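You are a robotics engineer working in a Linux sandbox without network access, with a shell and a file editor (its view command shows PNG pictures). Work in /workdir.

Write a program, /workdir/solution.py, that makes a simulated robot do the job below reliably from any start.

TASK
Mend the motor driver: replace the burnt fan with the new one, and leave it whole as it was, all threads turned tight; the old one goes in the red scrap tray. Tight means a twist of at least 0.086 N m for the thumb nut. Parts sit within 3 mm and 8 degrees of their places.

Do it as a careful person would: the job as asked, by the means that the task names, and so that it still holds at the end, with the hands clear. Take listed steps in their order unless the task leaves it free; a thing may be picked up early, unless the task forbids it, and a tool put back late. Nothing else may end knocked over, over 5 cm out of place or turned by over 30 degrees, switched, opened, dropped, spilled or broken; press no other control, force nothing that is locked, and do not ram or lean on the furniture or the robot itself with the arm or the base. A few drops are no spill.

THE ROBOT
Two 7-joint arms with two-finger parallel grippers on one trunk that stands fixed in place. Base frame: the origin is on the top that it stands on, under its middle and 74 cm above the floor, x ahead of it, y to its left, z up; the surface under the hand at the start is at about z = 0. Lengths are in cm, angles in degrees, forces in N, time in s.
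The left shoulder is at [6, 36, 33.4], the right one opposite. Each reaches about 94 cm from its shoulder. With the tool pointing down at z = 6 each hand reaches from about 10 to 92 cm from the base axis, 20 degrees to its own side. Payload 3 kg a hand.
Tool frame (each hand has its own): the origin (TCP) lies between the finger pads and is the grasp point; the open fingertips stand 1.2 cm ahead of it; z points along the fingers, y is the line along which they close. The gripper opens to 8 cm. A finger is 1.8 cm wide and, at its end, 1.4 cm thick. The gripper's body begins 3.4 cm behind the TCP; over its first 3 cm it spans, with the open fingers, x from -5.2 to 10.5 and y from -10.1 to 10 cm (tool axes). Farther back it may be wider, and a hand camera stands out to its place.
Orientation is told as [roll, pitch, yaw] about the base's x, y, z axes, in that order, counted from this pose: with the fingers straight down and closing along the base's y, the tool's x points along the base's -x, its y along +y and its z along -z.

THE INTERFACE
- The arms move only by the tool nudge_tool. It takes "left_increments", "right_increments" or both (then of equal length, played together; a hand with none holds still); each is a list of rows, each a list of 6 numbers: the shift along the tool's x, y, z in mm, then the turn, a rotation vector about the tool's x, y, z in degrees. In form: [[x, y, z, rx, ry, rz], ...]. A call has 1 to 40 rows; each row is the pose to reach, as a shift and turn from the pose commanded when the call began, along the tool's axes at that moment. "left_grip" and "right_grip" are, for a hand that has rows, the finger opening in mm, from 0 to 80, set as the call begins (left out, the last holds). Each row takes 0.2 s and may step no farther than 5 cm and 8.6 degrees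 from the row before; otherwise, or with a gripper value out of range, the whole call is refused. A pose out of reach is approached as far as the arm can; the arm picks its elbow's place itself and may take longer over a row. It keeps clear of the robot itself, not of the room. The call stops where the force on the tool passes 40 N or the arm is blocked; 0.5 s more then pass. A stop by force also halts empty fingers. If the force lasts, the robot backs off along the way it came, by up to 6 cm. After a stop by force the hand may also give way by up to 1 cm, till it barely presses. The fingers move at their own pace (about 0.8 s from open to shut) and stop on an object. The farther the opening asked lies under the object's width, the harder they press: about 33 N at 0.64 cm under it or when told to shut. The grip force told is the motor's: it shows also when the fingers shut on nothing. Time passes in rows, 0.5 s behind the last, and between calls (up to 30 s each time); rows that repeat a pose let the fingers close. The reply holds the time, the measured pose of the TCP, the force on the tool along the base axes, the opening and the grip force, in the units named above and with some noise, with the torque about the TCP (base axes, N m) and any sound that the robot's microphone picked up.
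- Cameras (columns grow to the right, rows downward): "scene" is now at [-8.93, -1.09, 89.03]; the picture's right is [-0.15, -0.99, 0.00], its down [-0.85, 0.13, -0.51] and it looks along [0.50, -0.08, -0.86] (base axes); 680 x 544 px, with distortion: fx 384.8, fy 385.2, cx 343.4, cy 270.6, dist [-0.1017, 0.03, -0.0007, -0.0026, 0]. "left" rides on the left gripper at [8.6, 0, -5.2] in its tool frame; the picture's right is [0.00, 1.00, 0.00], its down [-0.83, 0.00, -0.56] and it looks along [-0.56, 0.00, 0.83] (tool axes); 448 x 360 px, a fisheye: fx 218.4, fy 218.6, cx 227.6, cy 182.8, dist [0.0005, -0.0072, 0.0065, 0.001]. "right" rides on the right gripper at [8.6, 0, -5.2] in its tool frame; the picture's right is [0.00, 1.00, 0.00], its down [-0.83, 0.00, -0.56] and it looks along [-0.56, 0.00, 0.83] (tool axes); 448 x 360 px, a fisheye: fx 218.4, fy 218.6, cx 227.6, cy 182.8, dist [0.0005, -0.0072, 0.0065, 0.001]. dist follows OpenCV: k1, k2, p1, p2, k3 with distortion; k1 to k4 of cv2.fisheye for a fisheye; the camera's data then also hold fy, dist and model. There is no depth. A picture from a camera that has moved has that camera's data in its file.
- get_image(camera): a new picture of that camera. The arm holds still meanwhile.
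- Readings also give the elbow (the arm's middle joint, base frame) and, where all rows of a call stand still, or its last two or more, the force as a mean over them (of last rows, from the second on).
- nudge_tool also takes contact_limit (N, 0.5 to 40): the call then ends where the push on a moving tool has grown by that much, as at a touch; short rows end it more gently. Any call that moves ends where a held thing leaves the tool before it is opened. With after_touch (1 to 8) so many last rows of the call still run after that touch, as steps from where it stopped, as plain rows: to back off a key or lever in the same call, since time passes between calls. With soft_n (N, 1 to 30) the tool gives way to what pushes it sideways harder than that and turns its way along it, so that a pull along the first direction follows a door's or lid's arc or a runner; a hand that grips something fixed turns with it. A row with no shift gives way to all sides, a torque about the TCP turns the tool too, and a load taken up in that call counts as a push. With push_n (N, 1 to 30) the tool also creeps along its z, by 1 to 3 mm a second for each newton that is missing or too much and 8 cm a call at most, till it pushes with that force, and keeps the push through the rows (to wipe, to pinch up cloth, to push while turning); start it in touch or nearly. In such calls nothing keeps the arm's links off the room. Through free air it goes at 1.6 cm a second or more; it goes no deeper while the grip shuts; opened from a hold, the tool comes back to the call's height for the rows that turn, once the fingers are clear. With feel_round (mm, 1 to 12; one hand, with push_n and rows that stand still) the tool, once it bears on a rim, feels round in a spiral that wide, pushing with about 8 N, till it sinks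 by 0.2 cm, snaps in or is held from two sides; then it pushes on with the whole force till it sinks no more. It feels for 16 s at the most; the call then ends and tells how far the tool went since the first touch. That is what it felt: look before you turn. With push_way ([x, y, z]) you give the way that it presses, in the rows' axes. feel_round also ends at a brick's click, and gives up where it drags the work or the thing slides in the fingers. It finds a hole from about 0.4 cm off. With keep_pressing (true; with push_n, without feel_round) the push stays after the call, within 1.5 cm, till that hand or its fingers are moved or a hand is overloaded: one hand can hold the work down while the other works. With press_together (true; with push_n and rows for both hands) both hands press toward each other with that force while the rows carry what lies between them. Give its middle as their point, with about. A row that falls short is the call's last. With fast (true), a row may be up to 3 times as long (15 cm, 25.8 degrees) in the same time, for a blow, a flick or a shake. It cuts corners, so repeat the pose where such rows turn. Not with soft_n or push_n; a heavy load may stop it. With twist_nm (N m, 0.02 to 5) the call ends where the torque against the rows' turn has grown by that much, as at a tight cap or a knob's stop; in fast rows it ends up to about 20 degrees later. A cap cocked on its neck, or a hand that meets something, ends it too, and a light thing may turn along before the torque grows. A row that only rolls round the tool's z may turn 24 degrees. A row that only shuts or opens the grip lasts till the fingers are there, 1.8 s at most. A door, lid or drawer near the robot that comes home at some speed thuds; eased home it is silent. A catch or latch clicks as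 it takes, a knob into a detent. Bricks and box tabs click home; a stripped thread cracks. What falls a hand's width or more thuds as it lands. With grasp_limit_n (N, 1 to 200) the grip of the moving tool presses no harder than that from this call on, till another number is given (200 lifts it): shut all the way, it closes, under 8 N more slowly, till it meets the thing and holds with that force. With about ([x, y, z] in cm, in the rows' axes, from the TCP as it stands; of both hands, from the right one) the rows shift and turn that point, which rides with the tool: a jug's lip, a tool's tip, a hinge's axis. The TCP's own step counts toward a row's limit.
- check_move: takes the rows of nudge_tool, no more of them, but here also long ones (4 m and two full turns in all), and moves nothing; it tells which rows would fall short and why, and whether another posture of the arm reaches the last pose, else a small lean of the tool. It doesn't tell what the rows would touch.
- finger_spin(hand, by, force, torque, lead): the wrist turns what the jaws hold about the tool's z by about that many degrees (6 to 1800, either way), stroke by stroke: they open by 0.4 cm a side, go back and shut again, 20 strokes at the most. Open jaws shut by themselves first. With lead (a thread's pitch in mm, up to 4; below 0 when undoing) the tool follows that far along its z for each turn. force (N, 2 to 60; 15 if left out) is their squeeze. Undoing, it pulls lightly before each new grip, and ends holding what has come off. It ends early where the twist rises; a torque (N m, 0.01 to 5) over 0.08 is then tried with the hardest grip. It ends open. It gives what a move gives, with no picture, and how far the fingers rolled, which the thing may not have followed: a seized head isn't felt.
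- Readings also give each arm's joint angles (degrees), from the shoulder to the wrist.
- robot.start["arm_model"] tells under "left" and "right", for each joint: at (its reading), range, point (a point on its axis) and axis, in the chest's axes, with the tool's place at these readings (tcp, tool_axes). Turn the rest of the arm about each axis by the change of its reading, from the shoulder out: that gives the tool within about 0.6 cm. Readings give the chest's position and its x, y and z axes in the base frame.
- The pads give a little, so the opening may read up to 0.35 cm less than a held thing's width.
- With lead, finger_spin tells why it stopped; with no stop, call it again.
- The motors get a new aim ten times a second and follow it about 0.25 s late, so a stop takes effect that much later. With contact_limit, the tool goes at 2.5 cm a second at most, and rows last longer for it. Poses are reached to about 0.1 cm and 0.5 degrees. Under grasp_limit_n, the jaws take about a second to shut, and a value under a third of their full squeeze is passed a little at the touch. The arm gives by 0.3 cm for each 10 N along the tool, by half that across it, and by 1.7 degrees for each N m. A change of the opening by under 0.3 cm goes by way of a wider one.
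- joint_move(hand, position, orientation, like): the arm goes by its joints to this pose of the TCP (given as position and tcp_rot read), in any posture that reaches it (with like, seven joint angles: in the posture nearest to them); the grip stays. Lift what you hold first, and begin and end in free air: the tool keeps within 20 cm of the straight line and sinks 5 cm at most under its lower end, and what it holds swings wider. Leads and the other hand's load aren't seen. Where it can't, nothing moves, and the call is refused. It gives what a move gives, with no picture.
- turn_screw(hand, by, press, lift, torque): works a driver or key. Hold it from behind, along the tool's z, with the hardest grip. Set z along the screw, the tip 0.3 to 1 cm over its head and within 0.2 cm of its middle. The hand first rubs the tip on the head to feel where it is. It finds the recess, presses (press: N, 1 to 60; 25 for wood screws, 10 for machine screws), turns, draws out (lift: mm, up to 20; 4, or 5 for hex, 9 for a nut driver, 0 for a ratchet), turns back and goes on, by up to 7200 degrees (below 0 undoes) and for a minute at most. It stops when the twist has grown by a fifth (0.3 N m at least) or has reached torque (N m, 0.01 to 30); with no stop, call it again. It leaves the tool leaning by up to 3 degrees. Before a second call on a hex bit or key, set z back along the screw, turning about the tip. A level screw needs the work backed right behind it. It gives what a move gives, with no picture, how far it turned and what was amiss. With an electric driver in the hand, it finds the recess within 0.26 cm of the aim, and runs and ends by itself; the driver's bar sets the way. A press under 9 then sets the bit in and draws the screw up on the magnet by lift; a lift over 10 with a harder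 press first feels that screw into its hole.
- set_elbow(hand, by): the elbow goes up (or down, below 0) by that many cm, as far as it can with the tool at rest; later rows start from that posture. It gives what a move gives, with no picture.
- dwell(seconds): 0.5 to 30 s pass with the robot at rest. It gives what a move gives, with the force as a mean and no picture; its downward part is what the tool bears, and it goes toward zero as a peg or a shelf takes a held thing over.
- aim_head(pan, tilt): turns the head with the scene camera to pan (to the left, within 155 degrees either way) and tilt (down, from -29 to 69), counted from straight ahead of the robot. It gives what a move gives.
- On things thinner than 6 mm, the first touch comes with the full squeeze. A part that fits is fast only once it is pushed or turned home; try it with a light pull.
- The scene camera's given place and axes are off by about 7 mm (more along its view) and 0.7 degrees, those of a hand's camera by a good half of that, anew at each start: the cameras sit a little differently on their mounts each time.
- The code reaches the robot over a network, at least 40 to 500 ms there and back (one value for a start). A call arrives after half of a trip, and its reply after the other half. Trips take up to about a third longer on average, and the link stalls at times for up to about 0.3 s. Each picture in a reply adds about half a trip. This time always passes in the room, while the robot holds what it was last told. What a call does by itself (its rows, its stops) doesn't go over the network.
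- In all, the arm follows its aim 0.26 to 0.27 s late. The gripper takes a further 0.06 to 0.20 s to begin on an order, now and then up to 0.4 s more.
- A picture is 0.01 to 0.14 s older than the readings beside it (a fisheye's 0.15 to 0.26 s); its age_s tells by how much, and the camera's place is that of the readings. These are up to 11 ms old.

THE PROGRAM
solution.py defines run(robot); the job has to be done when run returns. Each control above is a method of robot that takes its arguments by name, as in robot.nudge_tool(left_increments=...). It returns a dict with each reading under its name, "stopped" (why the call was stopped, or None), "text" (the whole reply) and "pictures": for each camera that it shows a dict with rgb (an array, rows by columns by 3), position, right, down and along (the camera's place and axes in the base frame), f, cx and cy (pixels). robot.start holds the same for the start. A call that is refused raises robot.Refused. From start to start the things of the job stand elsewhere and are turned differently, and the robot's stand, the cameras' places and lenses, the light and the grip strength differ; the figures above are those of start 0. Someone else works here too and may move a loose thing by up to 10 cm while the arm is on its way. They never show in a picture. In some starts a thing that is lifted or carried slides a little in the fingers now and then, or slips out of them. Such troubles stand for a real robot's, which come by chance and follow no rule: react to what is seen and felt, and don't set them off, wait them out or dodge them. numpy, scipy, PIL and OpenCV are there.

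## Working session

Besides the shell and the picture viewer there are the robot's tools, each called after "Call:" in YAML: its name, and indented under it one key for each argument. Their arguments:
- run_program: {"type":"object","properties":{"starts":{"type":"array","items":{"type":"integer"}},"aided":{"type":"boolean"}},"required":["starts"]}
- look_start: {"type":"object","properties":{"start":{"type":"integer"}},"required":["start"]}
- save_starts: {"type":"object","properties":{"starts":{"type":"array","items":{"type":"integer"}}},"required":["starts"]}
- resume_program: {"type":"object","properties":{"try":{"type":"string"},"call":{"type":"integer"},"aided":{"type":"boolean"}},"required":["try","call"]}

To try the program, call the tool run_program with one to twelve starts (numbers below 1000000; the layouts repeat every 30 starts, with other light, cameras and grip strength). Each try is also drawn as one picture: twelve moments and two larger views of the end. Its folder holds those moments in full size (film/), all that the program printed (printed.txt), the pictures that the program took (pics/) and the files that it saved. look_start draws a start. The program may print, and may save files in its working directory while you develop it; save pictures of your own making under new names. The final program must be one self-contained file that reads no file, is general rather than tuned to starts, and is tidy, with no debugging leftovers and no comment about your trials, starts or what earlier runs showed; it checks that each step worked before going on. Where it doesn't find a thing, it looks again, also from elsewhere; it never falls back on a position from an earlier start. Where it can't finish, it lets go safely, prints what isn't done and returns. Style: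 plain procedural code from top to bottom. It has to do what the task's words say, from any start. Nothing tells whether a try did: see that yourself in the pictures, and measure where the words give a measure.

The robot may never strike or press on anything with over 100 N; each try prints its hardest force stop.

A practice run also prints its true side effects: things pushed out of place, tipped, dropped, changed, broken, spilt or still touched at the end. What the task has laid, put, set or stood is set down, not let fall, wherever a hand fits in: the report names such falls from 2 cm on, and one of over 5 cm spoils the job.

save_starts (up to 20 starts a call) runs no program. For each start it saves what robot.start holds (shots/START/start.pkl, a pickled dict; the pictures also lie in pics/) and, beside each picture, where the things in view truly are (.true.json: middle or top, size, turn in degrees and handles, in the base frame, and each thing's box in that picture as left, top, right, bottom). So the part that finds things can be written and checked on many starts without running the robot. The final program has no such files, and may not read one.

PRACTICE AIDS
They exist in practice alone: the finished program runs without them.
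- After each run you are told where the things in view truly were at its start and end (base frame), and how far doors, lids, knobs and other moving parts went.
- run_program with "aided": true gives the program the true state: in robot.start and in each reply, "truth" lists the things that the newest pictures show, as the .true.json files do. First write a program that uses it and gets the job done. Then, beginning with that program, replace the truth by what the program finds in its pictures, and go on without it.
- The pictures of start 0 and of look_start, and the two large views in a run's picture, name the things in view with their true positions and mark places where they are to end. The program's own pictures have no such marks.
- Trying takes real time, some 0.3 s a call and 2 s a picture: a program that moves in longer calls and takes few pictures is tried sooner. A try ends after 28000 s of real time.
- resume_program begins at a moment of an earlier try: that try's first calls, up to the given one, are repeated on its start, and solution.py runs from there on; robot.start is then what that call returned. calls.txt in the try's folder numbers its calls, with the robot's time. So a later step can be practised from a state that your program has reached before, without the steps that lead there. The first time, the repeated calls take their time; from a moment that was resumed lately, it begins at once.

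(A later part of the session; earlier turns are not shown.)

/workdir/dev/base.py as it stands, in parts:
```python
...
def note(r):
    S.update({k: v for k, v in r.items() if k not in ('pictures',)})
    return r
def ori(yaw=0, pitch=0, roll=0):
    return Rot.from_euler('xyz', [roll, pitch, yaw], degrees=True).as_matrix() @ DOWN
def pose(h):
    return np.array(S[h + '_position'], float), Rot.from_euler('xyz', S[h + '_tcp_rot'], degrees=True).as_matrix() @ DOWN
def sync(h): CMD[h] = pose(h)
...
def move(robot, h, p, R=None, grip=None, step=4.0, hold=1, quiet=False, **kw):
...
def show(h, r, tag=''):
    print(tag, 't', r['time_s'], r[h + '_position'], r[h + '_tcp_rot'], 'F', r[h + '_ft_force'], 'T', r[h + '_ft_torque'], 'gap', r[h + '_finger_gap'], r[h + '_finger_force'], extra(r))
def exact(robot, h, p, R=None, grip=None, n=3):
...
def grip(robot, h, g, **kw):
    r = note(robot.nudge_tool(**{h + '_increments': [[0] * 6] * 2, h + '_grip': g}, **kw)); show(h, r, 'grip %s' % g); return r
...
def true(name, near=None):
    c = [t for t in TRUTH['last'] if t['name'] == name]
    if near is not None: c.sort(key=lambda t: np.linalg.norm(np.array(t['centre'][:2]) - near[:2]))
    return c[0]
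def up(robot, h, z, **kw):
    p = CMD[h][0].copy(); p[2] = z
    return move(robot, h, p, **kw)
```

```bash
cd /workdir; R=$(ls -d runs/* | tail -1); cat $R/printed.txt | sed 's/the force on the tool changed by as much.*/TOUCH/' | cut -c1-400 ; tail -1 $R/calls.txt; ls $R/pics/*.png | xargs -n1 basename | tr '\n' ' '
```

```text
move->[27.04 -3.64 14.  ] t 514.1 [26.99, -3.6, 14.06] [-0.3, 0.7, -0.4] F [-0.1, -0.8, -0.4] T [0.01, 0.01, -0.01] gap 8.01 0.0 
move->[21.6 12.  14. ] t 516.5 [21.62, 12.1, 14.17] [0.3, 0.2, -39.0] F [-0.1, 0.2, -0.6] T [-0.01, 0.03, -0.02] gap 6.18 0.1 
move->[21.6 12.   6. ] t 521.3 [21.52, 11.95, 5.93] [0.0, -0.1, -39.0] F [0.6, 0.5, -0.5] T [0.02, 0.04, 0.03] gap 6.18 0.0 
    [('new fan', [21.9, 11.7, 1.0], 51.0, 0), ('motor driver', [26.0, -1.2, 4.8], -90.0, 0)]
move->[21.6 12.   1.8] t 525.5 [21.66, 12.06, 1.81] [0.0, -0.1, -39.0] F [0.6, -0.5, -0.6] T [-0.01, 0.01, -0.03] gap 6.18 0.1 
grip 0 t 527.4 [21.65, 12.06, 1.81] [0.0, -0.1, -39.1] F [0.4, 0.2, 0.1] T [0.0, -0.01, 0.01] gap 4.93 33.3 
    [('new fan', [22.0, 11.8, 1.0], 51.0, 0), ('motor driver', [26.0, -1.2, 4.8], -90.0, 0)]
move->[21.6 12.  13. ] t 530.0 [21.64, 11.93, 12.82] [-0.1, 0.0, -39.1] F [0.3, -0.7, -0.8] T [0.04, 0.0, -0.03] gap 4.93 32.4 
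move->[27.  -3.7 11.7] t 540.1 [27.02, -3.67, 11.66] [-0.2, -0.2, 179.9] F [0.7, -0.7, -0.9] T [0.02, -0.01, 0.0] gap 4.93 32.8 
    [('new fan', [26.6, -3.7, 10.9], -90.0, 0), ('motor driver', [26.0, -1.2, 4.8], -90.0, 0)]
move->[27.  -3.7 11.7] t 541.2 [26.98, -3.7, 11.65] [-0.1, -0.2, 179.9] F [-0.4, -0.3, -0.3] T [0.05, 0.0, -0.01] gap 4.93 32.9 
move->[27.  -3.7 10.5] t 543.5 [26.93, -3.68, 10.4] [-0.1, -0.1, 179.9] F [3.5, -0.2, -0.3] T [0.03, -0.01, -0.1] gap 4.93 32.5 
move->[27.08 -3.7  11.7 ] t 545.5 [27.14, -3.79, 11.7] [-0.1, -0.2, 179.9] F [-0.7, -0.3, 0.2] T [-0.02, -0.02, 0.01] gap 4.93 32.9 
move->[27.08 -3.7  10.5 ] t 546.8 [27.24, -3.87, 11.39] [-0.1, -0.2, 180.0] F [0.0, 0.4, 0.0] T [-0.01, -0.02, 0.03] gap 4.93 33.0 stopped in row 4 (left hand): TOUCH
move->[27.15 -3.7  11.7 ] t 548.7 [27.04, -3.78, 11.67] [-0.1, 0.3, -179.5] F [0.2, 0.2, -0.5] T [-0.01, 0.03, -0.04] gap 4.93 32.8 
move->[27.15 -3.7  10.5 ] t 550.2 [27.05, -3.73, 11.28] [-0.1, 0.3, -179.6] F [-0.6, 0.7, 0.0] T [-0.04, -0.03, -0.03] gap 4.93 32.5 stopped in row 5 (left hand): TOUCH
move->[27.25 -3.7  11.7 ] t 552.2 [27.19, -3.71, 11.74] [0.4, 0.2, 179.9] F [0.5, -0.4, 0.2] T [0.02, 0.0, 0.01] gap 4.93 32.9 
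move->[27.25 -3.7  10.5 ] t 553.6 [27.2, -3.63, 11.4] [0.4, 0.2, 179.9] F [0.3, 0.6, 0.4] T [0.02, -0.04, 0.02] gap 4.93 33.3 stopped in row 4 (left hand): TOUCH
move->[26.92 -3.7  11.7 ] t 555.5 [27.03, -3.7, 11.74] [-0.2, -0.2, 179.9] F [0.2, 0.0, 0.2] T [-0.02, 0.0, 0.0] gap 4.93 33.2 
move->[26.92 -3.7  10.5 ] t 557.9 [27.0, -3.72, 10.52] [-0.1, -0.2, 179.9] F [-0.3, 0.8, 0.1] T [-0.02, -0.01, 0.0] gap 4.93 33.1 
move->[26.85 -3.7  11.7 ] t 559.9 [26.88, -3.7, 11.67] [-0.1, -0.2, 179.9] F [-0.7, -0.1, 0.2] T [-0.01, 0.02, 0.01] gap 4.93 32.8 
move->[26.85 -3.7  10.5 ] t 561.1 [26.88, -3.77, 11.42] [-0.1, -0.2, 179.9] F [-0.2, 0.2, -0.3] T [0.01, -0.03, -0.01] gap 4.93 33.1 stopped in row 4 (left hand): TOUCH
move->[27.  -3.6 11.7] t 563.1 [27.07, -3.56, 11.72] [-0.1, -0.2, 179.9] F [-1.4, 0.1, -0.1] T [0.01, 0.0, 0.0] gap 4.93 32.7 
move->[27.  -3.6 10.5] t 565.5 [27.06, -3.62, 10.52] [0.0, -0.1, 179.9] F [-0.5, -4.1, 1.3] T [-0.06, -0.01, -0.02] gap 4.93 33.2 
move->[27.   -3.52 11.7 ] t 567.4 [26.98, -3.45, 11.64] [-0.1, -0.2, 179.9] F [0.9, -0.4, -1.0] T [-0.04, -0.04, 0.01] gap 4.93 32.5 
move->[27.   -3.52 10.5 ] t 568.6 [26.93, -3.48, 11.39] [-0.1, -0.2, 179.9] F [0.0, 0.0, -0.2] T [-0.01, -0.01, 0.0] gap 4.93 32.6 stopped in row 3 (left hand): TOUCH
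move->[27.  -3.8 11.7] t 570.6 [27.14, -3.77, 11.7] [-0.1, 0.3, 179.9] F [-0.5, -0.2, -0.9] T [0.02, 0.03, -0.01] gap 4.93 32.4 
move->[27.  -3.8 10.5] t 572.1 [27.19, -3.82, 11.41] [-0.1, 0.2, 179.9] F [0.5, 0.6, 0.9] T [0.03, 0.03, -0.02] gap 4.93 33.1 stopped in row 5 (left hand): TOUCH
move->[27.   -3.88 11.7 ] t 574.2 [26.83, -3.93, 11.64] [0.2, 0.0, -179.5] F [-0.2, 0.3, -0.3] T [0.02, -0.03, 0.0] gap 4.93 32.9 
move->[27.   -3.88 10.5 ] t 575.5 [26.89, -3.96, 11.4] [0.2, 0.0, -179.6] F [-0.1, -0.5, 0.9] T [0.02, -0.01, -0.03] gap 4.93 32.9 stopped in row 4 (left hand): TOUCH
    [('new fan', [26.6, -3.9, 11.1], -90.0, 0), ('motor driver', [26.0, -1.2, 4.8], -90.0, 0)]
move->[27.  -3.7 11.6] t 577.5 [27.01, -3.7, 11.58] [0.2, 0.0, 179.9] F [-0.2, -0.2, -1.4] T [0.01, 0.0, -0.01] gap 4.93 33.6 
move->[27.  -3.7 11.6] t 600.5 [27.01, -3.68, 6.83] [0.0, -0.3, 179.4] F [0.6, -2.5, 0.8] T [-0.01, 0.01, 0.06] gap 4.93 33.1 the left tool went since the first touch: [-0.03, -0.01, 0.02]
    [('new fan', [26.6, -3.7, 6.0], -91.0, 0), ('motor driver', [26.0, -1.2, 4.8], -90.0, 0)]
move->[27.01 -3.68  6.83] t 605.3 [26.99, -3.68, 6.81] [0.0, -0.1, 179.4] F [-0.9, -1.4, 6.6] T [0.04, -0.04, 0.01] gap 4.93 32.8 
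    [('new fan', [26.6, -3.7, 6.0], -91.0, 0), ('motor driver', [26.0, -1.2, 4.8], -90.0, 0)]
move->[26.99 -3.68 11.9 ] t 607.4 [27.01, -3.59, 11.76] [-0.1, -0.3, 179.3] F [-0.6, 0.2, -0.8] T [-0.02, -0.03, 0.01] gap 4.93 33.0 
move->[27.08 -3.7  11.6 ] t 608.4 [27.06, -3.64, 11.42] [-0.1, -0.3, 179.8] F [0.0, -1.0, -0.3] T [0.02, -0.04, 0.02] gap 4.93 32.9 
move->[27.08 -3.7  11.6 ] t 618.1 [26.92, -3.69, 6.79] [0.0, -0.2, 179.8] F [0.2, -1.5, 0.0] T [-0.05, 0.04, -0.01] gap 4.93 33.2 the left tool went since the first touch: [-0.12, 0.01, 0.0] / stopped in row 6 (left hand): it sank and bears again, or is held from two sides; the commanded pose is now the measured one
    [('new fan', [26.5, -3.7, 6.0], -90.0, 0), ('motor driver', [25.9, -1.2, 4.8], -91.0, 0)]
move->[26.92 -3.69  6.79] t 623.0 [26.94, -3.71, 6.79] [0.0, -0.2, 179.9] F [-0.3, 0.1, 3.7] T [-0.01, -0.06, 0.0] gap 4.93 33.3 
    [('new fan', [26.6, -3.7, 6.0], -90.0, 0), ('motor driver', [25.9, -1.2, 4.8], -91.0, 0)]
move->[26.94 -3.71 11.9 ] t 625.0 [26.93, -3.75, 11.68] [-0.1, -0.3, 179.8] F [-0.1, 0.3, 0.0] T [-0.03, 0.01, -0.03] gap 4.93 33.0 
move->[27.16 -3.7  11.6 ] t 626.0 [27.1, -3.67, 11.4] [0.0, 0.3, 179.8] F [-0.4, 1.2, 0.0] T [0.04, -0.01, 0.01] gap 4.93 32.4 
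move->[27.16 -3.7  11.6 ] t 638.6 [27.04, -3.74, 6.81] [0.0, 0.1, 179.7] F [-3.0, -0.3, 0.0] T [-0.02, 0.1, -0.05] gap 4.93 32.7 
    [('new fan', [26.7, -3.7, 6.0], -90.0, 0), ('motor driver', [25.9, -1.2, 4.8], -91.0, 0)]
move->[27.04 -3.74  6.81] t 643.4 [27.05, -3.75, 6.8] [0.0, 0.0, 179.7] F [-3.3, -0.9, 3.3] T [0.03, 0.14, -0.02] gap 4.93 33.0 
    [('new fan', [26.7, -3.7, 6.0], -90.0, 0), ('motor driver', [25.9, -1.2, 4.8], -91.0, 0)]
grip 62 t 645.1 [27.05, -3.74, 6.8] [0.0, -0.1, 179.7] F [0.1, 0.7, -0.2] T [-0.02, -0.01, 0.02] gap 6.24 0.0 
move->[27.05 -3.75 12.  ] t 646.3 [27.05, -3.58, 11.91] [0.0, -0.1, 179.7] F [-0.2, 0.0, -0.1] T [0.0, 0.03, -0.01] gap 6.24 0.1 
    [('new fan', [26.7, -3.7, 6.0], -91.0, 0), ('motor driver', [25.9, -1.2, 4.8], -91.0, 0)]
    [('new fan', [26.7, -3.7, 6.0], -91.0, 0), ('motor driver', [25.9, -1.2, 4.8], -91.0, 0)]
216 652.7 s get_image
168_left.png 174_left.png 182_left.png 215_left.png 218_left.png 220_left.png 225_left.png 227_left.png 231_left.png 234_left.png 237_left.png 240_left.png 
```

```bash
cd /workdir; cat dev/base.py > solution.py; cat >> solution.py <<'EOF'
def turn(robot,h,yaw_from,yaw_to):
    n=int(np.ceil(abs(yaw_to-yaw_from)/120))
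    for i in range(n): move(robot,h,CMD[h][0],ori(yaw_from+(yaw_to-yaw_from)*(i+1)/n),quiet=True)
def brief(robot,h,name,near=None):
    r=robot.get_image(camera=h); TRUTH['last']=r['truth']
    print('   ',[(t['name'],t['centre'],t['yaw'],t['tilt']) for t in r['truth'] if t['name'] in (name,'motor driver')])
def onto(robot,h,c,z_touch,z_end,yaw,name):
    exact(robot,h,[c[0],c[1],z_touch+0.3],ori(yaw),n=2); brief(robot,h,name)
    for k in range(6):
        r=move(robot,h,[c[0],c[1],z_touch-0.6],step=0.15,contact_limit=5)
        if not r['stopped']: break
        up(robot,h,z_touch+0.3)
    for k in range(3):
        r=move(robot,h,[c[0],c[1],z_end-0.3],step=0.3,contact_limit=10)
        if pose(h)[0][2]<z_end+0.1: break
    brief(robot,h,name)
    grip(robot,h,62); up(robot,h,12); brief(robot,h,name)
def run(robot):
    note(robot.start)
    h='left'; sync(h)
    up(robot,h,14)
    move(robot,h,[21.6,12,14],ori(-39),grip=62)
    exact(robot,h,[21.6,12,1.8],ori(-39),n=2); grip(robot,h,0)
    up(robot,h,13); turn(robot,h,-39,-180)
    c=np.array([27.0,-3.7])
    onto(robot,h,c,11.4,6.8,-180,'new fan')
    turn(robot,h,-180,0)
    for name,xy,ze in (('dust filter',[40,44],8.4),('fan guard',[40,33],9.3)):
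        move(robot,h,[xy[0],xy[1],12],ori(0)); up(robot,h,6); brief(robot,h,name)
        t=true(name); yaw=t['yaw']+90
        exact(robot,h,[t['centre'][0],t['centre'][1],1.4],ori(yaw),n=2); grip(robot,h,0)
        up(robot,h,12); move(robot,h,[c[0],c[1],12],ori(0))
        onto(robot,h,c,11.0,ze,0,name)
    move(robot,h,[32,14,12],ori(0),grip=34); up(robot,h,6); brief(robot,h,'thumb nut')
    t=true('thumb nut',np.array([32,14]))
    exact(robot,h,[t['centre'][0],t['centre'][1],1.45],ori(0),n=2); grip(robot,h,0)
    up(robot,h,12); exact(robot,h,[25.0,-1.7,11.4],ori(0)); brief(robot,h,'thumb nut')
    for dx in (0,0.1,0.2,0.3,-0.1,-0.2,0):
        move(robot,h,[25.0+dx,-1.7,11.4])
        move(robot,h,[25.0+dx,-1.7,10.3],step=0.12,contact_limit=4); 
        if dx: up(robot,h,11.5,quiet=True,contact_limit=8)
    brief(robot,h,'thumb nut')
    for i in range(5):
        r=note(robot.finger_spin(hand=h,by=1800,lead=0.7,force=20,torque=0.12)); show(h,r,'spin'); sync(h)
        brief(robot,h,'thumb nut')
        if r['stopped'] or 'stopped' in r['text']: break
    up(robot,h,13); brief(robot,h,'thumb nut')
EOF
```

```text
(no output)
```

Call:
resume_program:
  try: "008_start0"
  call: 141
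  aided: true

```text
start 0: the program ran to its end; ended at 657 s after 98 calls; force stops 0; side effects: none; picture: runs/010_start0/film.png
truly, at the start (base frame, cm): new fan middle [21.9, 11.7, 1.0], turned 51.0 degrees; dust filter middle [27.1, -3.7, 7.4], turned -90.0 degrees; fan guard middle [27.1, -3.7, 8.3], turned -90.0 degrees; thumb nut middle [25.1, -1.7, 9.5], turned -90.0 degrees; thumb nut middle [29.1, -5.7, 9.5], turned -90.0 degrees; burnt fan middle [26.7, -3.7, 6.0], turned -90.0 degrees; red scrap tray top [26.2, -28.9, 0.4], turned -84.0 degrees; motor driver leaflet middle [47.8, -6.3, 13.3], turned -92.0 degrees; motor driver middle [26.0, -1.2, 4.8], turned -90.0 degrees; new fan rotor middle [21.6, 12.0, 1.0], turned to -0.0 degrees (shut 0.0, open 360.0); spares tray middle [25.6, 25.4, 0.7], turned -65.0 degrees; scrap tray middle [26.2, -28.9, 1.5], turned -84.0 degrees
truly, at the end (base frame, cm): new fan middle [26.2, -3.7, 6.0], turned -92.0 degrees; dust filter middle [26.6, -3.7, 7.5], turned -92.0 degrees; fan guard middle [26.6, -3.7, 8.4], turned -92.0 degrees; thumb nut middle [34.4, 21.8, 0.9], turned 78.0 degrees; thumb nut middle [26.4, -3.4, 9.3], turned 34.0 degrees; burnt fan middle [25.8, -29.0, 1.4], turned -90.0 degrees; red scrap tray top [26.2, -28.9, 0.4], turned -84.0 degrees; motor driver middle [25.5, -1.1, 4.8], turned -91.0 degrees; motor driver leaflet middle [47.8, -6.3, 13.3], turned -92.0 degrees; burnt fan rotor middle [26.2, -29.0, 1.4], turned to 0.0 degrees (shut 0.0, open 360.0); scrap tray middle [26.2, -28.9, 1.5], turned -84.0 degrees; spares tray middle [25.5, 25.4, 0.7], turned -64.0 degrees
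truly, parts that move: new fan rotor turns from 0 (shut) to 360 (open) degrees: -0 at the start, -0.1 to 9.7 on the way, 9.7 at the end; burnt fan rotor turns from 0 (shut) to 360 (open) degrees: 0 at the start, 0 to 0 on the way, 0 at the end
e on the tool changed by as much as was asked; the commanded pose now lies on the row's line, as far along as the tool got
move->[25.3 -1.7 11.4] t 622.0 [25.31, -1.62, 11.4] [0.0, -0.2, 0.0] F [0.1, -0.4, -0.4] T [0.03, 0.01, -0.03] gap 1.94 33.0 
move->[25.3 -1.7 10.3] t 623.5 [25.31, -1.68, 11.07] [0.0, -0.1, 0.0] F [0.8, -0.3, -0.1] T [-0.01, 0.01, 0.01] gap 1.94 33.1 stopped in row 5 (left hand): the force on the tool changed by as much as was asked; the commanded pose now lies on the row's line, as far along as the tool got
move->[24.9 -1.7 11.4] t 625.5 [24.82, -1.68, 11.38] [0.0, -0.2, 0.0] F [0.7, -0.8, -0.1] T [0.02, 0.04, 0.04] gap 1.94 33.5 
move->[24.9 -1.7 10.3] t 627.2 [24.84, -1.71, 11.03] [0.0, -0.1, 0.0] F [-0.6, 0.7, 0.7] T [0.02, 0.05, 0.01] gap 1.94 32.9 stopped in row 6 (left hand): the force on the tool changed by as much as was asked; the commanded pose now lies on the row's line, as far along as the tool got
move->[24.8 -1.7 11.4] t 629.1 [24.77, -1.69, 11.39] [0.0, -0.2, 0.0] F [-0.2, 0.0, -1.3] T [0.02, 0.0, 0.01] gap 1.94 32.6 
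move->[24.8 -1.7 10.3] t 631.2 [24.73, -1.69, 10.72] [0.0, -0.1, 0.0] F [-1.2, 0.0, 0.1] T [0.01, 0.03, -0.03] gap 1.93 33.3 stopped in row 8 (left hand): the force on the tool changed by as much as was asked; the commanded pose now lies on the row's line, as far along as the tool got
move->[25.  -1.7 11.4] t 633.1 [25.23, -1.82, 11.46] [0.0, -0.2, 0.0] F [0.1, 0.4, 0.3] T [-0.02, -0.01, 0.0] gap 1.89 33.0 
move->[25.  -1.7 10.3] t 634.6 [25.23, -1.68, 11.11] [0.1, -0.1, 0.0] F [0.2, 0.1, 0.1] T [0.01, -0.03, 0.02] gap 1.89 33.2 stopped in row 5 (left hand): the force on the tool changed by as much as was asked; the commanded pose now lies on the row's line, as far along as the tool got
    [('thumb nut', [34.4, 21.8, 0.9], 78.0, 47), ('thumb nut', [25.1, -1.7, 10.3], -101.0, 3), ('motor driver', [25.5, -1.1, 4.8], -91.0, 0)]
spin t 655.6 [25.07, -1.71, 10.84] [-0.2, -0.3, -60.5] F [0.1, 0.0, 0.0] T [0.01, 0.01, -0.02] gap 0.0 25.5 fingers rolled: 240.0 / strokes: 2 / stopped: the grip shut on nothing
    [('thumb nut', [34.4, 21.8, 0.9], 78.0, 47), ('thumb nut', [26.4, -3.4, 9.3], 34.0, 36), ('motor driver', [25.5, -1.1, 4.8], -91.0, 0)]
move->[25.07 -1.71 13.  ] t 656.7 [25.13, -1.79, 13.1] [-0.2, -0.3, -60.5] F [-0.3, 0.0, -0.4] T [-0.01, -0.01, 0.0] gap 0.0 25.9 
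    [('thumb nut', [34.4, 21.8, 0.9], 78.0, 47), ('thumb nut', [26.4, -3.4, 9.3], 34.0, 36), ('motor driver', [25.5, -1.1, 4.8], -91.0, 0)]
```

```bash
cd /workdir; R=$(ls -d runs/* | tail -1); cat $R/printed.txt | sed 's/the force on the tool changed by as much.*/TOUCH/' | cut -c1-300 ; tail -1 $R/calls.txt; ls $R/pics/*.png | xargs -n1 basename | tr '\n' ' '
```

```text
move->[27.04 -3.64 14.  ] t 514.1 [26.93, -3.58, 14.04] [-0.3, 0.7, -0.4] F [-0.1, -0.8, -0.4] T [0.01, 0.01, -0.01] gap 8.01 0.0 
move->[21.6 12.  14. ] t 516.5 [21.6, 12.09, 14.21] [0.2, 0.2, -38.8] F [-0.2, 0.2, -0.5] T [-0.01, 0.02, -0.02] gap 6.18 0.1 
move->[21.6 12.   1.8] t 520.5 [21.47, 11.93, 1.79] [0.2, 0.0, -39.2] F [-1.2, 0.3, 0.5] T [0.0, -0.01, 0.01] gap 6.18 0.0 
grip 0 t 522.4 [21.46, 11.93, 1.79] [0.2, -0.1, -38.9] F [0.6, 0.5, -0.4] T [0.0, -0.01, 0.0] gap 4.93 33.1 
move->[21.6 12.  13. ] t 523.8 [21.22, 12.11, 13.19] [-0.1, 0.1, -38.9] F [-0.5, 0.3, -0.1] T [0.03, 0.03, 0.01] gap 4.93 33.1 
move->[27.  -3.7 11.7] t 533.0 [26.91, -3.71, 11.61] [0.0, 0.2, 179.8] F [-0.1, 0.2, -0.4] T [0.01, -0.03, -0.02] gap 4.93 33.4 
    [('new fan', [26.4, -3.7, 10.8], -90.0, 0), ('motor driver', [26.0, -1.2, 4.8], -90.0, 0)]
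move->[27.  -3.7 10.8] t 535.2 [27.01, -3.73, 10.68] [0.1, 0.3, 179.7] F [3.1, -0.3, 0.9] T [0.0, -0.04, -0.05] gap 4.93 32.9 
move->[27.  -3.7  6.5] t 539.0 [27.04, -3.69, 6.81] [0.1, 0.2, 179.8] F [0.7, 0.7, 1.2] T [0.0, 0.0, -0.06] gap 4.93 32.8 stopped in row 16 (left hand): TOUCH
    [('new fan', [26.6, -3.7, 6.0], -90.0, 0), ('motor driver', [26.0, -1.2, 4.8], -90.0, 0)]
grip 62 t 540.5 [27.04, -3.69, 6.8] [0.1, 0.2, 179.8] F [-0.6, 1.0, 1.2] T [0.0, -0.01, -0.03] gap 6.23 0.1 
move->[27.04 -3.69 12.  ] t 541.7 [27.07, -3.74, 11.86] [0.1, 0.2, 179.7] F [-0.8, -0.2, -1.1] T [0.0, 0.01, 0.02] gap 6.23 0.1 
    [('new fan', [26.6, -3.7, 6.0], -90.0, 0), ('motor driver', [26.0, -1.2, 4.8], -90.0, 0)]
move->[40. 44. 12.] t 551.5 [40.09, 44.17, 11.9] [0.0, -0.1, 0.0] F [-0.4, 0.0, 0.1] T [-0.01, -0.02, -0.02] gap 6.23 0.1 
move->[40. 44.  6.] t 552.7 [40.07, 44.03, 5.83] [-0.1, 0.0, 0.0] F [0.9, -0.1, 0.3] T [0.03, -0.01, 0.05] gap 6.23 0.1 
    [('dust filter', [40.0, 44.1, 0.5], -91.0, 0)]
move->[40.  44.1  1.4] t 555.9 [40.03, 43.99, 1.41] [0.0, 0.0, -1.1] F [0.7, -0.8, 0.2] T [0.0, 0.01, -0.01] gap 6.23 0.1 
grip 0 t 557.6 [40.03, 43.99, 1.41] [0.0, 0.0, -1.1] F [-0.2, -0.3, 0.9] T [-0.01, 0.01, -0.01] gap 4.92 32.6 
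move->[40.  44.1 12. ] t 559.1 [40.04, 43.78, 12.07] [-0.1, 0.1, -1.0] F [-1.0, 0.4, 0.5] T [-0.02, -0.06, 0.02] gap 4.92 32.8 
move->[27.  -3.7 12. ] t 562.5 [27.09, -3.57, 11.88] [0.1, -0.1, -0.2] F [0.0, -0.2, 0.1] T [0.02, -0.04, 0.0] gap 4.92 33.6 
move->[27.  -3.7 11.3] t 565.4 [26.86, -3.68, 11.23] [0.1, -0.1, -0.1] F [-0.1, -0.1, -0.9] T [0.01, -0.01, -0.02] gap 4.92 32.7 
    [('dust filter', [26.8, -3.7, 10.3], -90.0, 0), ('motor driver', [26.0, -1.2, 4.8], -90.0, 0)]
move->[27.  -3.7 10.4] t 567.7 [27.06, -3.73, 10.5] [-0.2, 0.4, 0.2] F [-0.3, 0.5, 0.0] T [0.04, 0.0, -0.02] gap 4.92 33.4 
move->[27.  -3.7  8.1] t 570.1 [27.05, -3.71, 8.43] [-0.2, 0.3, 0.2] F [0.7, -0.1, -0.2] T [0.0, -0.01, -0.02] gap 4.92 33.3 stopped in row 9 (left hand): TOUCH
    [('dust filter', [27.0, -3.7, 7.5], -90.0, 0), ('motor driver', [26.0, -1.2, 4.8], -90.0, 0)]
grip 62 t 571.4 [27.05, -3.71, 8.42] [-0.2, 0.3, 0.2] F [-0.1, 0.5, -0.3] T [0.01, 0.0, -0.01] gap 6.18 0.0 
move->[27.05 -3.71 12.  ] t 572.3 [27.02, -3.66, 12.0] [-0.2, 0.4, 0.2] F [-0.1, -0.5, -0.1] T [0.03, 0.01, -0.02] gap 6.18 0.0 
    [('dust filter', [27.0, -3.7, 7.5], -90.0, 0), ('motor driver', [26.0, -1.2, 4.8], -90.0, 0)]
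move->[40. 33. 12.] t 575.2 [39.92, 32.95, 11.76] [0.0, -0.1, -0.2] F [0.3, 0.4, 0.1] T [-0.06, 0.0, 0.01] gap 6.18 0.0 
move->[39.92 32.95  6.  ] t 576.4 [39.86, 32.96, 6.14] [0.0, -0.1, -0.2] F [-0.7, -1.1, -0.8] T [0.0, -0.02, -0.01] gap 6.18 0.0 
    [('fan guard', [40.1, 32.6, 0.5], -90.0, 0), ('motor driver', [26.0, -1.2, 4.8], -90.0, 0)]
move->[40.1 32.6  1.4] t 579.5 [40.03, 32.56, 1.47] [0.1, -0.1, -0.2] F [-0.2, -0.2, -0.1] T [-0.02, 0.02, 0.02] gap 6.18 0.1 
grip 0 t 581.2 [40.02, 32.56, 1.47] [-0.4, 0.0, -0.1] F [-0.6, 0.2, 0.4] T [-0.04, 0.04, 0.03] gap 4.86 32.8 
move->[40.1 32.6 12. ] t 582.7 [40.06, 32.66, 11.88] [0.1, 0.3, -0.1] F [-0.1, -0.1, 0.6] T [0.0, -0.02, 0.01] gap 4.86 32.1 
move->[27.  -3.7 12. ] t 585.5 [27.08, -3.66, 12.1] [0.0, 0.3, -0.1] F [0.3, -0.1, 0.3] T [0.0, 0.01, 0.02] gap 4.86 32.2 
move->[27.  -3.7 11.3] t 588.4 [27.02, -3.7, 11.22] [0.0, -0.2, -0.1] F [-0.6, -0.1, 0.4] T [-0.01, 0.03, 0.01] gap 4.86 32.5 
    [('fan guard', [27.1, -3.7, 10.2], -90.0, 1), ('motor driver', [26.0, -1.2, 4.8], -90.0, 0)]
move->[27.  -3.7 10.4] t 590.6 [26.94, -3.72, 10.41] [0.0, -0.2, -0.1] F [0.0, 0.2, 0.2] T [0.01, 0.02, 0.01] gap 4.86 32.8 
move->[27.  -3.7  9. ] t 592.4 [26.91, -3.73, 9.41] [-0.3, 0.0, -0.3] F [0.1, -0.9, -0.2] T [-0.01, 0.02, 0.01] gap 4.86 32.8 stopped in row 6 (left hand): TOUCH
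move->[27.  -3.7  9. ] t 593.7 [26.92, -3.73, 9.4] [-0.6, 0.0, -0.3] F [-0.3, 0.8, 1.4] T [-0.01, 0.02, -0.02] gap 4.86 32.2 stopped in row 3 (left hand): TOUCH
move->[27.  -3.7  9. ] t 594.9 [26.99, -3.72, 9.4] [-0.6, 0.0, -0.3] F [0.2, 0.2, 0.7] T [-0.02, -0.02, -0.01] gap 4.86 32.2 stopped in row 3 (left hand): TOUCH
    [('fan guard', [27.1, -3.7, 8.4], -90.0, 0), ('motor driver', [26.0, -1.2, 4.8], -90.0, 0)]
grip 62 t 596.2 [26.99, -3.72, 9.39] [-0.6, 0.0, -0.3] F [0.1, 0.2, -0.6] T [0.0, 0.01, 0.0] gap 6.18 0.1 
move->[26.99 -3.72 12.  ] t 597.1 [26.97, -3.73, 12.02] [-0.6, 0.0, -0.3] F [-0.7, 0.2, 0.1] T [-0.02, 0.0, -0.02] gap 6.18 0.1 
    [('fan guard', [27.1, -3.7, 8.4], -90.0, 0), ('motor driver', [26.0, -1.2, 4.8], -90.0, 0)]
move->[32. 14. 12.] t 599.0 [31.86, 14.16, 11.92] [0.0, -0.1, 0.0] F [0.1, -0.1, 0.1] T [0.0, -0.03, 0.01] gap 3.4 0.1 
move->[32. 14.  6.] t 600.2 [31.83, 14.11, 5.87] [0.0, -0.2, 0.0] F [-0.6, -0.3, -0.1] T [0.03, 0.03, -0.02] gap 3.4 0.1 
    [('thumb nut', [34.4, 21.8, 0.9], 78.0, 47), ('thumb nut', [32.1, 13.8, 0.7], -94.0, 0), ('motor driver', [26.0, -1.2, 4.8], -90.0, 0)]
move->[32.1  13.8   1.45] t 603.4 [32.13, 13.81, 1.5] [0.1, 0.3, 0.0] F [0.3, 0.9, -0.3] T [0.01, -0.03, -0.03] gap 3.4 0.1 
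grip 0 t 604.7 [32.13, 13.81, 1.49] [0.1, 0.3, 0.0] F [0.4, -0.3, -0.9] T [-0.03, 0.04, -0.03] gap 1.93 32.7 
move->[32.1 13.8 12. ] t 606.1 [32.15, 13.83, 11.93] [0.1, 0.4, 0.0] F [0.2, -0.7, 0.1] T [0.0, -0.01, -0.01] gap 1.93 32.9 
move->[25.  -1.7 11.4] t 610.8 [25.06, -1.72, 11.4] [0.0, -0.2, 0.0] F [-0.3, -0.6, -1.3] T [-0.01, -0.02, 0.0] gap 1.93 33.0 
    [('thumb nut', [34.4, 21.8, 0.9], 78.0, 47), ('thumb nut', [25.0, -1.7, 10.6], -94.0, 1), ('motor driver', [26.0, -1.2, 4.8], -90.0, 0)]
move->[25.  -1.7 11.4] t 611.8 [25.05, -1.73, 11.4] [0.0, -0.2, 0.0] F [-0.7, 0.0, -0.4] T [0.02, -0.02, 0.0] gap 1.93 32.4 
move->[25.  -1.7 10.3] t 614.1 [25.05, -1.67, 10.67] [0.1, -0.1, 0.0] F [-1.5, 1.8, 0.7] T [0.03, 0.05, 0.0] gap 1.93 33.6 stopped in row 9 (left hand): TOUCH
move->[25.1 -1.7 11.4] t 615.1 [25.03, -1.78, 11.5] [0.0, -0.2, 0.0] F [0.2, -0.6, 0.1] T [0.0, 0.0, -0.02] gap 1.94 32.8 
move->[25.1 -1.7 10.3] t 616.6 [25.1, -1.8, 11.08] [0.0, -0.2, 0.0] F [0.0, -0.4, 0.5] T [0.0, 0.02, 0.0] gap 1.94 32.6 stopped in row 5 (left hand): TOUCH
move->[25.2 -1.7 11.4] t 618.5 [25.19, -1.65, 11.39] [0.0, -0.2, 0.0] F [0.0, -0.6, 0.2] T [-0.01, -0.04, 0.01] gap 1.94 32.7 
move->[25.2 -1.7 10.3] t 620.1 [25.29, -1.73, 11.08] [0.0, -0.2, 0.0] F [0.2, 0.6, 0.9] T [-0.01, 0.04, -0.04] gap 1.94 32.9 stopped in row 5 (left hand): TOUCH
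move->[25.3 -1.7 11.4] t 622.0 [25.31, -1.62, 11.4] [0.0, -0.2, 0.0] F [0.1, -0.4, -0.4] T [0.03, 0.01, -0.03] gap 1.94 33.0 
move->[25.3 -1.7 10.3] t 623.5 [25.31, -1.68, 11.07] [0.0, -0.1, 0.0] F [0.8, -0.3, -0.1] T [-0.01, 0.01, 0.01] gap 1.94 33.1 stopped in row 5 (left hand): TOUCH
move->[24.9 -1.7 11.4] t 625.5 [24.82, -1.68, 11.38] [0.0, -0.2, 0.0] F [0.7, -0.8, -0.1] T [0.02, 0.04, 0.04] gap 1.94 33.5 
move->[24.9 -1.7 10.3] t 627.2 [24.84, -1.71, 11.03] [0.0, -0.1, 0.0] F [-0.6, 0.7, 0.7] T [0.02, 0.05, 0.01] gap 1.94 32.9 stopped in row 6 (left hand): TOUCH
move->[24.8 -1.7 11.4] t 629.1 [24.77, -1.69, 11.39] [0.0, -0.2, 0.0] F [-0.2, 0.0, -1.3] T [0.02, 0.0, 0.01] gap 1.94 32.6 
move->[24.8 -1.7 10.3] t 631.2 [24.73, -1.69, 10.72] [0.0, -0.1, 0.0] F [-1.2, 0.0, 0.1] T [0.01, 0.03, -0.03] gap 1.93 33.3 stopped in row 8 (left hand): TOUCH
move->[25.  -1.7 11.4] t 633.1 [25.23, -1.82, 11.46] [0.0, -0.2, 0.0] F [0.1, 0.4, 0.3] T [-0.02, -0.01, 0.0] gap 1.89 33.0 
move->[25.  -1.7 10.3] t 634.6 [25.23, -1.68, 11.11] [0.1, -0.1, 0.0] F [0.2, 0.1, 0.1] T [0.01, -0.03, 0.02] gap 1.89 33.2 stopped in row 5 (left hand): TOUCH
    [('thumb nut', [34.4, 21.8, 0.9], 78.0, 47), ('thumb nut', [25.1, -1.7, 10.3], -101.0, 3), ('motor driver', [25.5, -1.1, 4.8], -91.0, 0)]
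spin t 655.6 [25.07, -1.71, 10.84] [-0.2, -0.3, -60.5] F [0.1, 0.0, 0.0] T [0.01, 0.01, -0.02] gap 0.0 25.5 fingers rolled: 240.0 / strokes: 2 / stopped: the grip shut on nothing
    [('thumb nut', [34.4, 21.8, 0.9], 78.0, 47), ('thumb nut', [26.4, -3.4, 9.3], 34.0, 36), ('motor driver', [25.5, -1.1, 4.8], -91.0, 0)]
move->[25.07 -1.71 13.  ] t 656.7 [25.13, -1.79, 13.1] [-0.2, -0.3, -60.5] F [-0.3, 0.0, -0.4] T [-0.01, -0.01, 0.0] gap 0.0 25.9 
    [('thumb nut', [34.4, 21.8, 0.9], 78.0, 47), ('thumb nut', [26.4, -3.4, 9.3], 34.0, 36), ('motor driver', [25.5, -1.1, 4.8], -91.0, 0)]
239 656.7 s get_image
174_left.png 178_left.png 181_left.png 186_left.png 196_left.png 200_left.png 203_left.png 206_left.png 216_left.png 221_left.png 224_left.png 228_left.png 238_left.png 259_left.png 261_left.png 263_left.png 
```

```bash
cd /workdir; grep -E " 61[0-5]\.[0-9] s" runs/010_start0/calls.txt; cat dev/base.py > solution.py; cat >> solution.py <<'EOF'
def brief(robot,h,name,near=None):
    r=robot.get_image(camera=h); TRUTH['last']=r['truth']
    print('   ',[(t['name'],t['centre'],t['yaw'],t['tilt']) for t in r['truth'] if t['name'] in (name,'motor driver') and t['centre'][2]>3])
def roll(robot,h,deg,rate=24,hold=0,**kw):
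    n=int(np.ceil(abs(deg)/rate))
    rows=[[0,0,0,0,0,deg*(i+1)/n] for i in range(n)]
    r=note(robot.nudge_tool(**{h+'_increments':rows+[rows[-1]]*hold},**kw)); show(h,r,'roll %s'%deg); return r
def run(robot):
    note(robot.start)
    h='left'; sync(h)
    brief(robot,h,'thumb nut')
    for i in range(5):
        r=note(robot.finger_spin(hand=h,by=1800,lead=0.7,force=20,torque=0.12)); show(h,r,'spin'); sync(h)
        brief(robot,h,'thumb nut')
        if r['stopped'] or 'stopped' in r['text']: break
    grip(robot,h,0)
    for i in range(14): roll(robot,h,-3,hold=6)
    brief(robot,h,'thumb nut')
    for i in range(30):
        r=roll(robot,h,4,hold=4)
        if 'crack' in r['text']: break
    brief(robot,h,'thumb nut')
    grip(robot,h,32); sync(h)
    up(robot,h,16)
    p0=pose(h)[0]
    for i in range(6):
        move(robot,h,p0); move(robot,h,p0,push_n=4,hold=2)
EOF
```

```text
214 610.8 s nudge_tool
215 610.8 s get_image
216 611.8 s nudge_tool
217 614.1 s nudge_tool
218 615.1 s nudge_tool
```

Call:
resume_program:
  try: "010_start0"
  call: 217
  aided: true

```text
start 0: the program ran to its end; ended at 706 s after 64 calls; force stops 0; side effects: none; picture: runs/011_start0/film.png
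truly, at the start (base frame, cm): new fan middle [21.9, 11.7, 1.0], turned 51.0 degrees; dust filter middle [27.1, -3.7, 7.4], turned -90.0 degrees; fan guard middle [27.1, -3.7, 8.3], turned -90.0 degrees; thumb nut middle [25.1, -1.7, 9.5], turned -90.0 degrees; thumb nut middle [29.1, -5.7, 9.5], turned -90.0 degrees; burnt fan middle [26.7, -3.7, 6.0], turned -90.0 degrees; red scrap tray top [26.2, -28.9, 0.4], turned -84.0 degrees; motor driver leaflet middle [47.8, -6.3, 13.3], turned -92.0 degrees; motor driver middle [26.0, -1.2, 4.8], turned -90.0 degrees; new fan rotor middle [21.6, 12.0, 1.0], turned to -0.0 degrees (shut 0.0, open 360.0); spares tray middle [25.6, 25.4, 0.7], turned -65.0 degrees; scrap tray middle [26.2, -28.9, 1.5], turned -84.0 degrees
truly, at the end (base frame, cm): new fan middle [26.6, -3.7, 6.0], turned -90.0 degrees; dust filter middle [27.0, -3.7, 7.5], turned -90.0 degrees; fan guard middle [40.1, 32.6, 0.5], turned -90.0 degrees; thumb nut middle [34.4, 21.8, 0.9], turned 78.0 degrees; thumb nut middle [32.1, 13.8, 0.7], turned -94.0 degrees; burnt fan middle [25.8, -29.0, 1.4], turned -90.0 degrees; red scrap tray top [26.2, -28.9, 0.4], turned -84.0 degrees; motor driver middle [26.0, -1.2, 4.8], turned -90.0 degrees; motor driver leaflet middle [47.8, -6.3, 13.3], turned -92.0 degrees; burnt fan rotor middle [26.2, -29.0, 1.4], turned to 0.0 degrees (shut 0.0, open 360.0); scrap tray middle [26.2, -28.9, 1.5], turned -84.0 degrees
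truly, parts that move: new fan rotor turns from 0 (shut) to 360 (open) degrees: -0 at the start, -0.1 to 9.7 on the way, 9.6 at the end; burnt fan rotor turns from 0 (shut) to 360 (open) degrees: 0 at the start, 0 to 0 on the way, 0 at the end
4 t 682.7 [24.99, -1.76, 12.11] [0.5, 0.3, -57.3] F [0.0, -0.5, 0.0] T [-0.01, -0.01, 0.01] gap 0.02 23.1 
roll 4 t 684.2 [25.03, -1.8, 12.11] [0.5, 0.3, -61.5] F [0.3, -0.1, -0.3] T [-0.02, -0.01, 0.02] gap 0.02 23.3 
roll 4 t 685.8 [24.96, -1.78, 12.15] [0.5, 0.3, -65.5] F [0.2, 0.1, -0.6] T [-0.02, 0.02, 0.02] gap 0.02 22.7 
roll 4 t 687.4 [24.98, -1.79, 12.16] [0.5, 0.3, -69.3] F [-0.3, 0.2, 0.1] T [-0.03, 0.01, 0.0] gap 0.02 22.3 
roll 4 t 689.0 [25.0, -1.74, 12.15] [0.2, 0.4, -73.7] F [0.7, 0.7, -0.6] T [0.0, 0.0, -0.02] gap 0.02 22.8 
roll 4 t 690.5 [25.0, -1.74, 12.15] [0.3, 0.5, -77.3] F [-0.3, 0.4, -0.2] T [-0.02, -0.01, -0.02] gap 0.02 22.6 
    [('motor driver', [26.0, -1.2, 4.8], -90.0, 0)]
grip 32 t 692.0 [25.0, -1.74, 12.15] [0.3, 0.5, -77.3] F [0.0, -0.3, 0.1] T [0.0, 0.05, 0.01] gap 3.19 0.2 
move->[25.   -1.74 16.  ] t 693.0 [25.09, -1.85, 16.1] [0.3, 0.4, -77.3] F [-0.1, 0.3, 0.2] T [-0.02, 0.02, -0.01] gap 3.19 0.1 
move->[25.09 -1.85 16.1 ] t 693.9 [25.17, -1.96, 16.07] [0.3, 0.5, -77.3] F [0.6, -0.6, -0.8] T [0.01, 0.01, 0.0] gap 3.19 0.0 
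move->[25.09 -1.85 16.1 ] t 695.1 [25.18, -1.95, 15.8] [0.2, 0.5, -77.3] F [-0.2, -1.0, 0.3] T [0.0, -0.01, -0.01] gap 3.19 0.0 
move->[25.09 -1.85 16.1 ] t 696.1 [25.09, -1.83, 16.1] [0.3, 0.4, -77.3] F [0.3, 1.3, 0.6] T [-0.02, -0.01, 0.02] gap 3.19 0.0 
move->[25.09 -1.85 16.1 ] t 697.2 [25.08, -1.75, 15.75] [0.2, 0.5, -77.3] F [0.6, -0.2, 0.0] T [-0.01, -0.02, 0.02] gap 3.19 0.0 
move->[25.09 -1.85 16.1 ] t 698.2 [25.17, -1.95, 16.05] [0.3, 0.4, -77.3] F [-0.2, -0.7, -0.3] T [0.01, -0.02, -0.02] gap 3.19 0.0 
move->[25.09 -1.85 16.1 ] t 699.4 [25.13, -1.94, 15.76] [0.2, 0.5, -77.3] F [0.6, 0.5, 0.0] T [0.02, -0.02, -0.02] gap 3.19 0.0 
move->[25.09 -1.85 16.1 ] t 700.4 [25.03, -1.94, 16.05] [0.3, 0.4, -77.3] F [0.2, -0.5, -0.1] T [-0.03, 0.02, -0.02] gap 3.19 0.0 
move->[25.09 -1.85 16.1 ] t 701.5 [25.03, -1.94, 15.67] [0.2, 0.5, -77.3] F [-0.1, -0.2, -0.4] T [0.01, 0.0, 0.01] gap 3.19 0.1 
move->[25.09 -1.85 16.1 ] t 702.5 [25.2, -1.82, 16.11] [0.3, 0.4, -77.4] F [0.0, -0.4, -0.1] T [0.0, 0.02, 0.0] gap 3.19 0.1 
move->[25.09 -1.85 16.1 ] t 703.7 [25.17, -1.82, 15.71] [0.2, 0.5, -77.3] F [-0.1, 0.6, 0.8] T [0.0, -0.01, -0.02] gap 3.19 0.0 
move->[25.09 -1.85 16.1 ] t 704.6 [25.06, -1.83, 16.11] [0.3, 0.4, -77.3] F [-0.1, -0.3, 0.0] T [-0.01, -0.01, 0.01] gap 3.19 0.0 
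move->[25.09 -1.85 16.1 ] t 705.8 [25.05, -1.83, 15.72] [0.2, 0.5, -77.3] F [-0.3, -0.2, 0.4] T [0.01, 0.01, 0.0] gap 3.19 0.1
```

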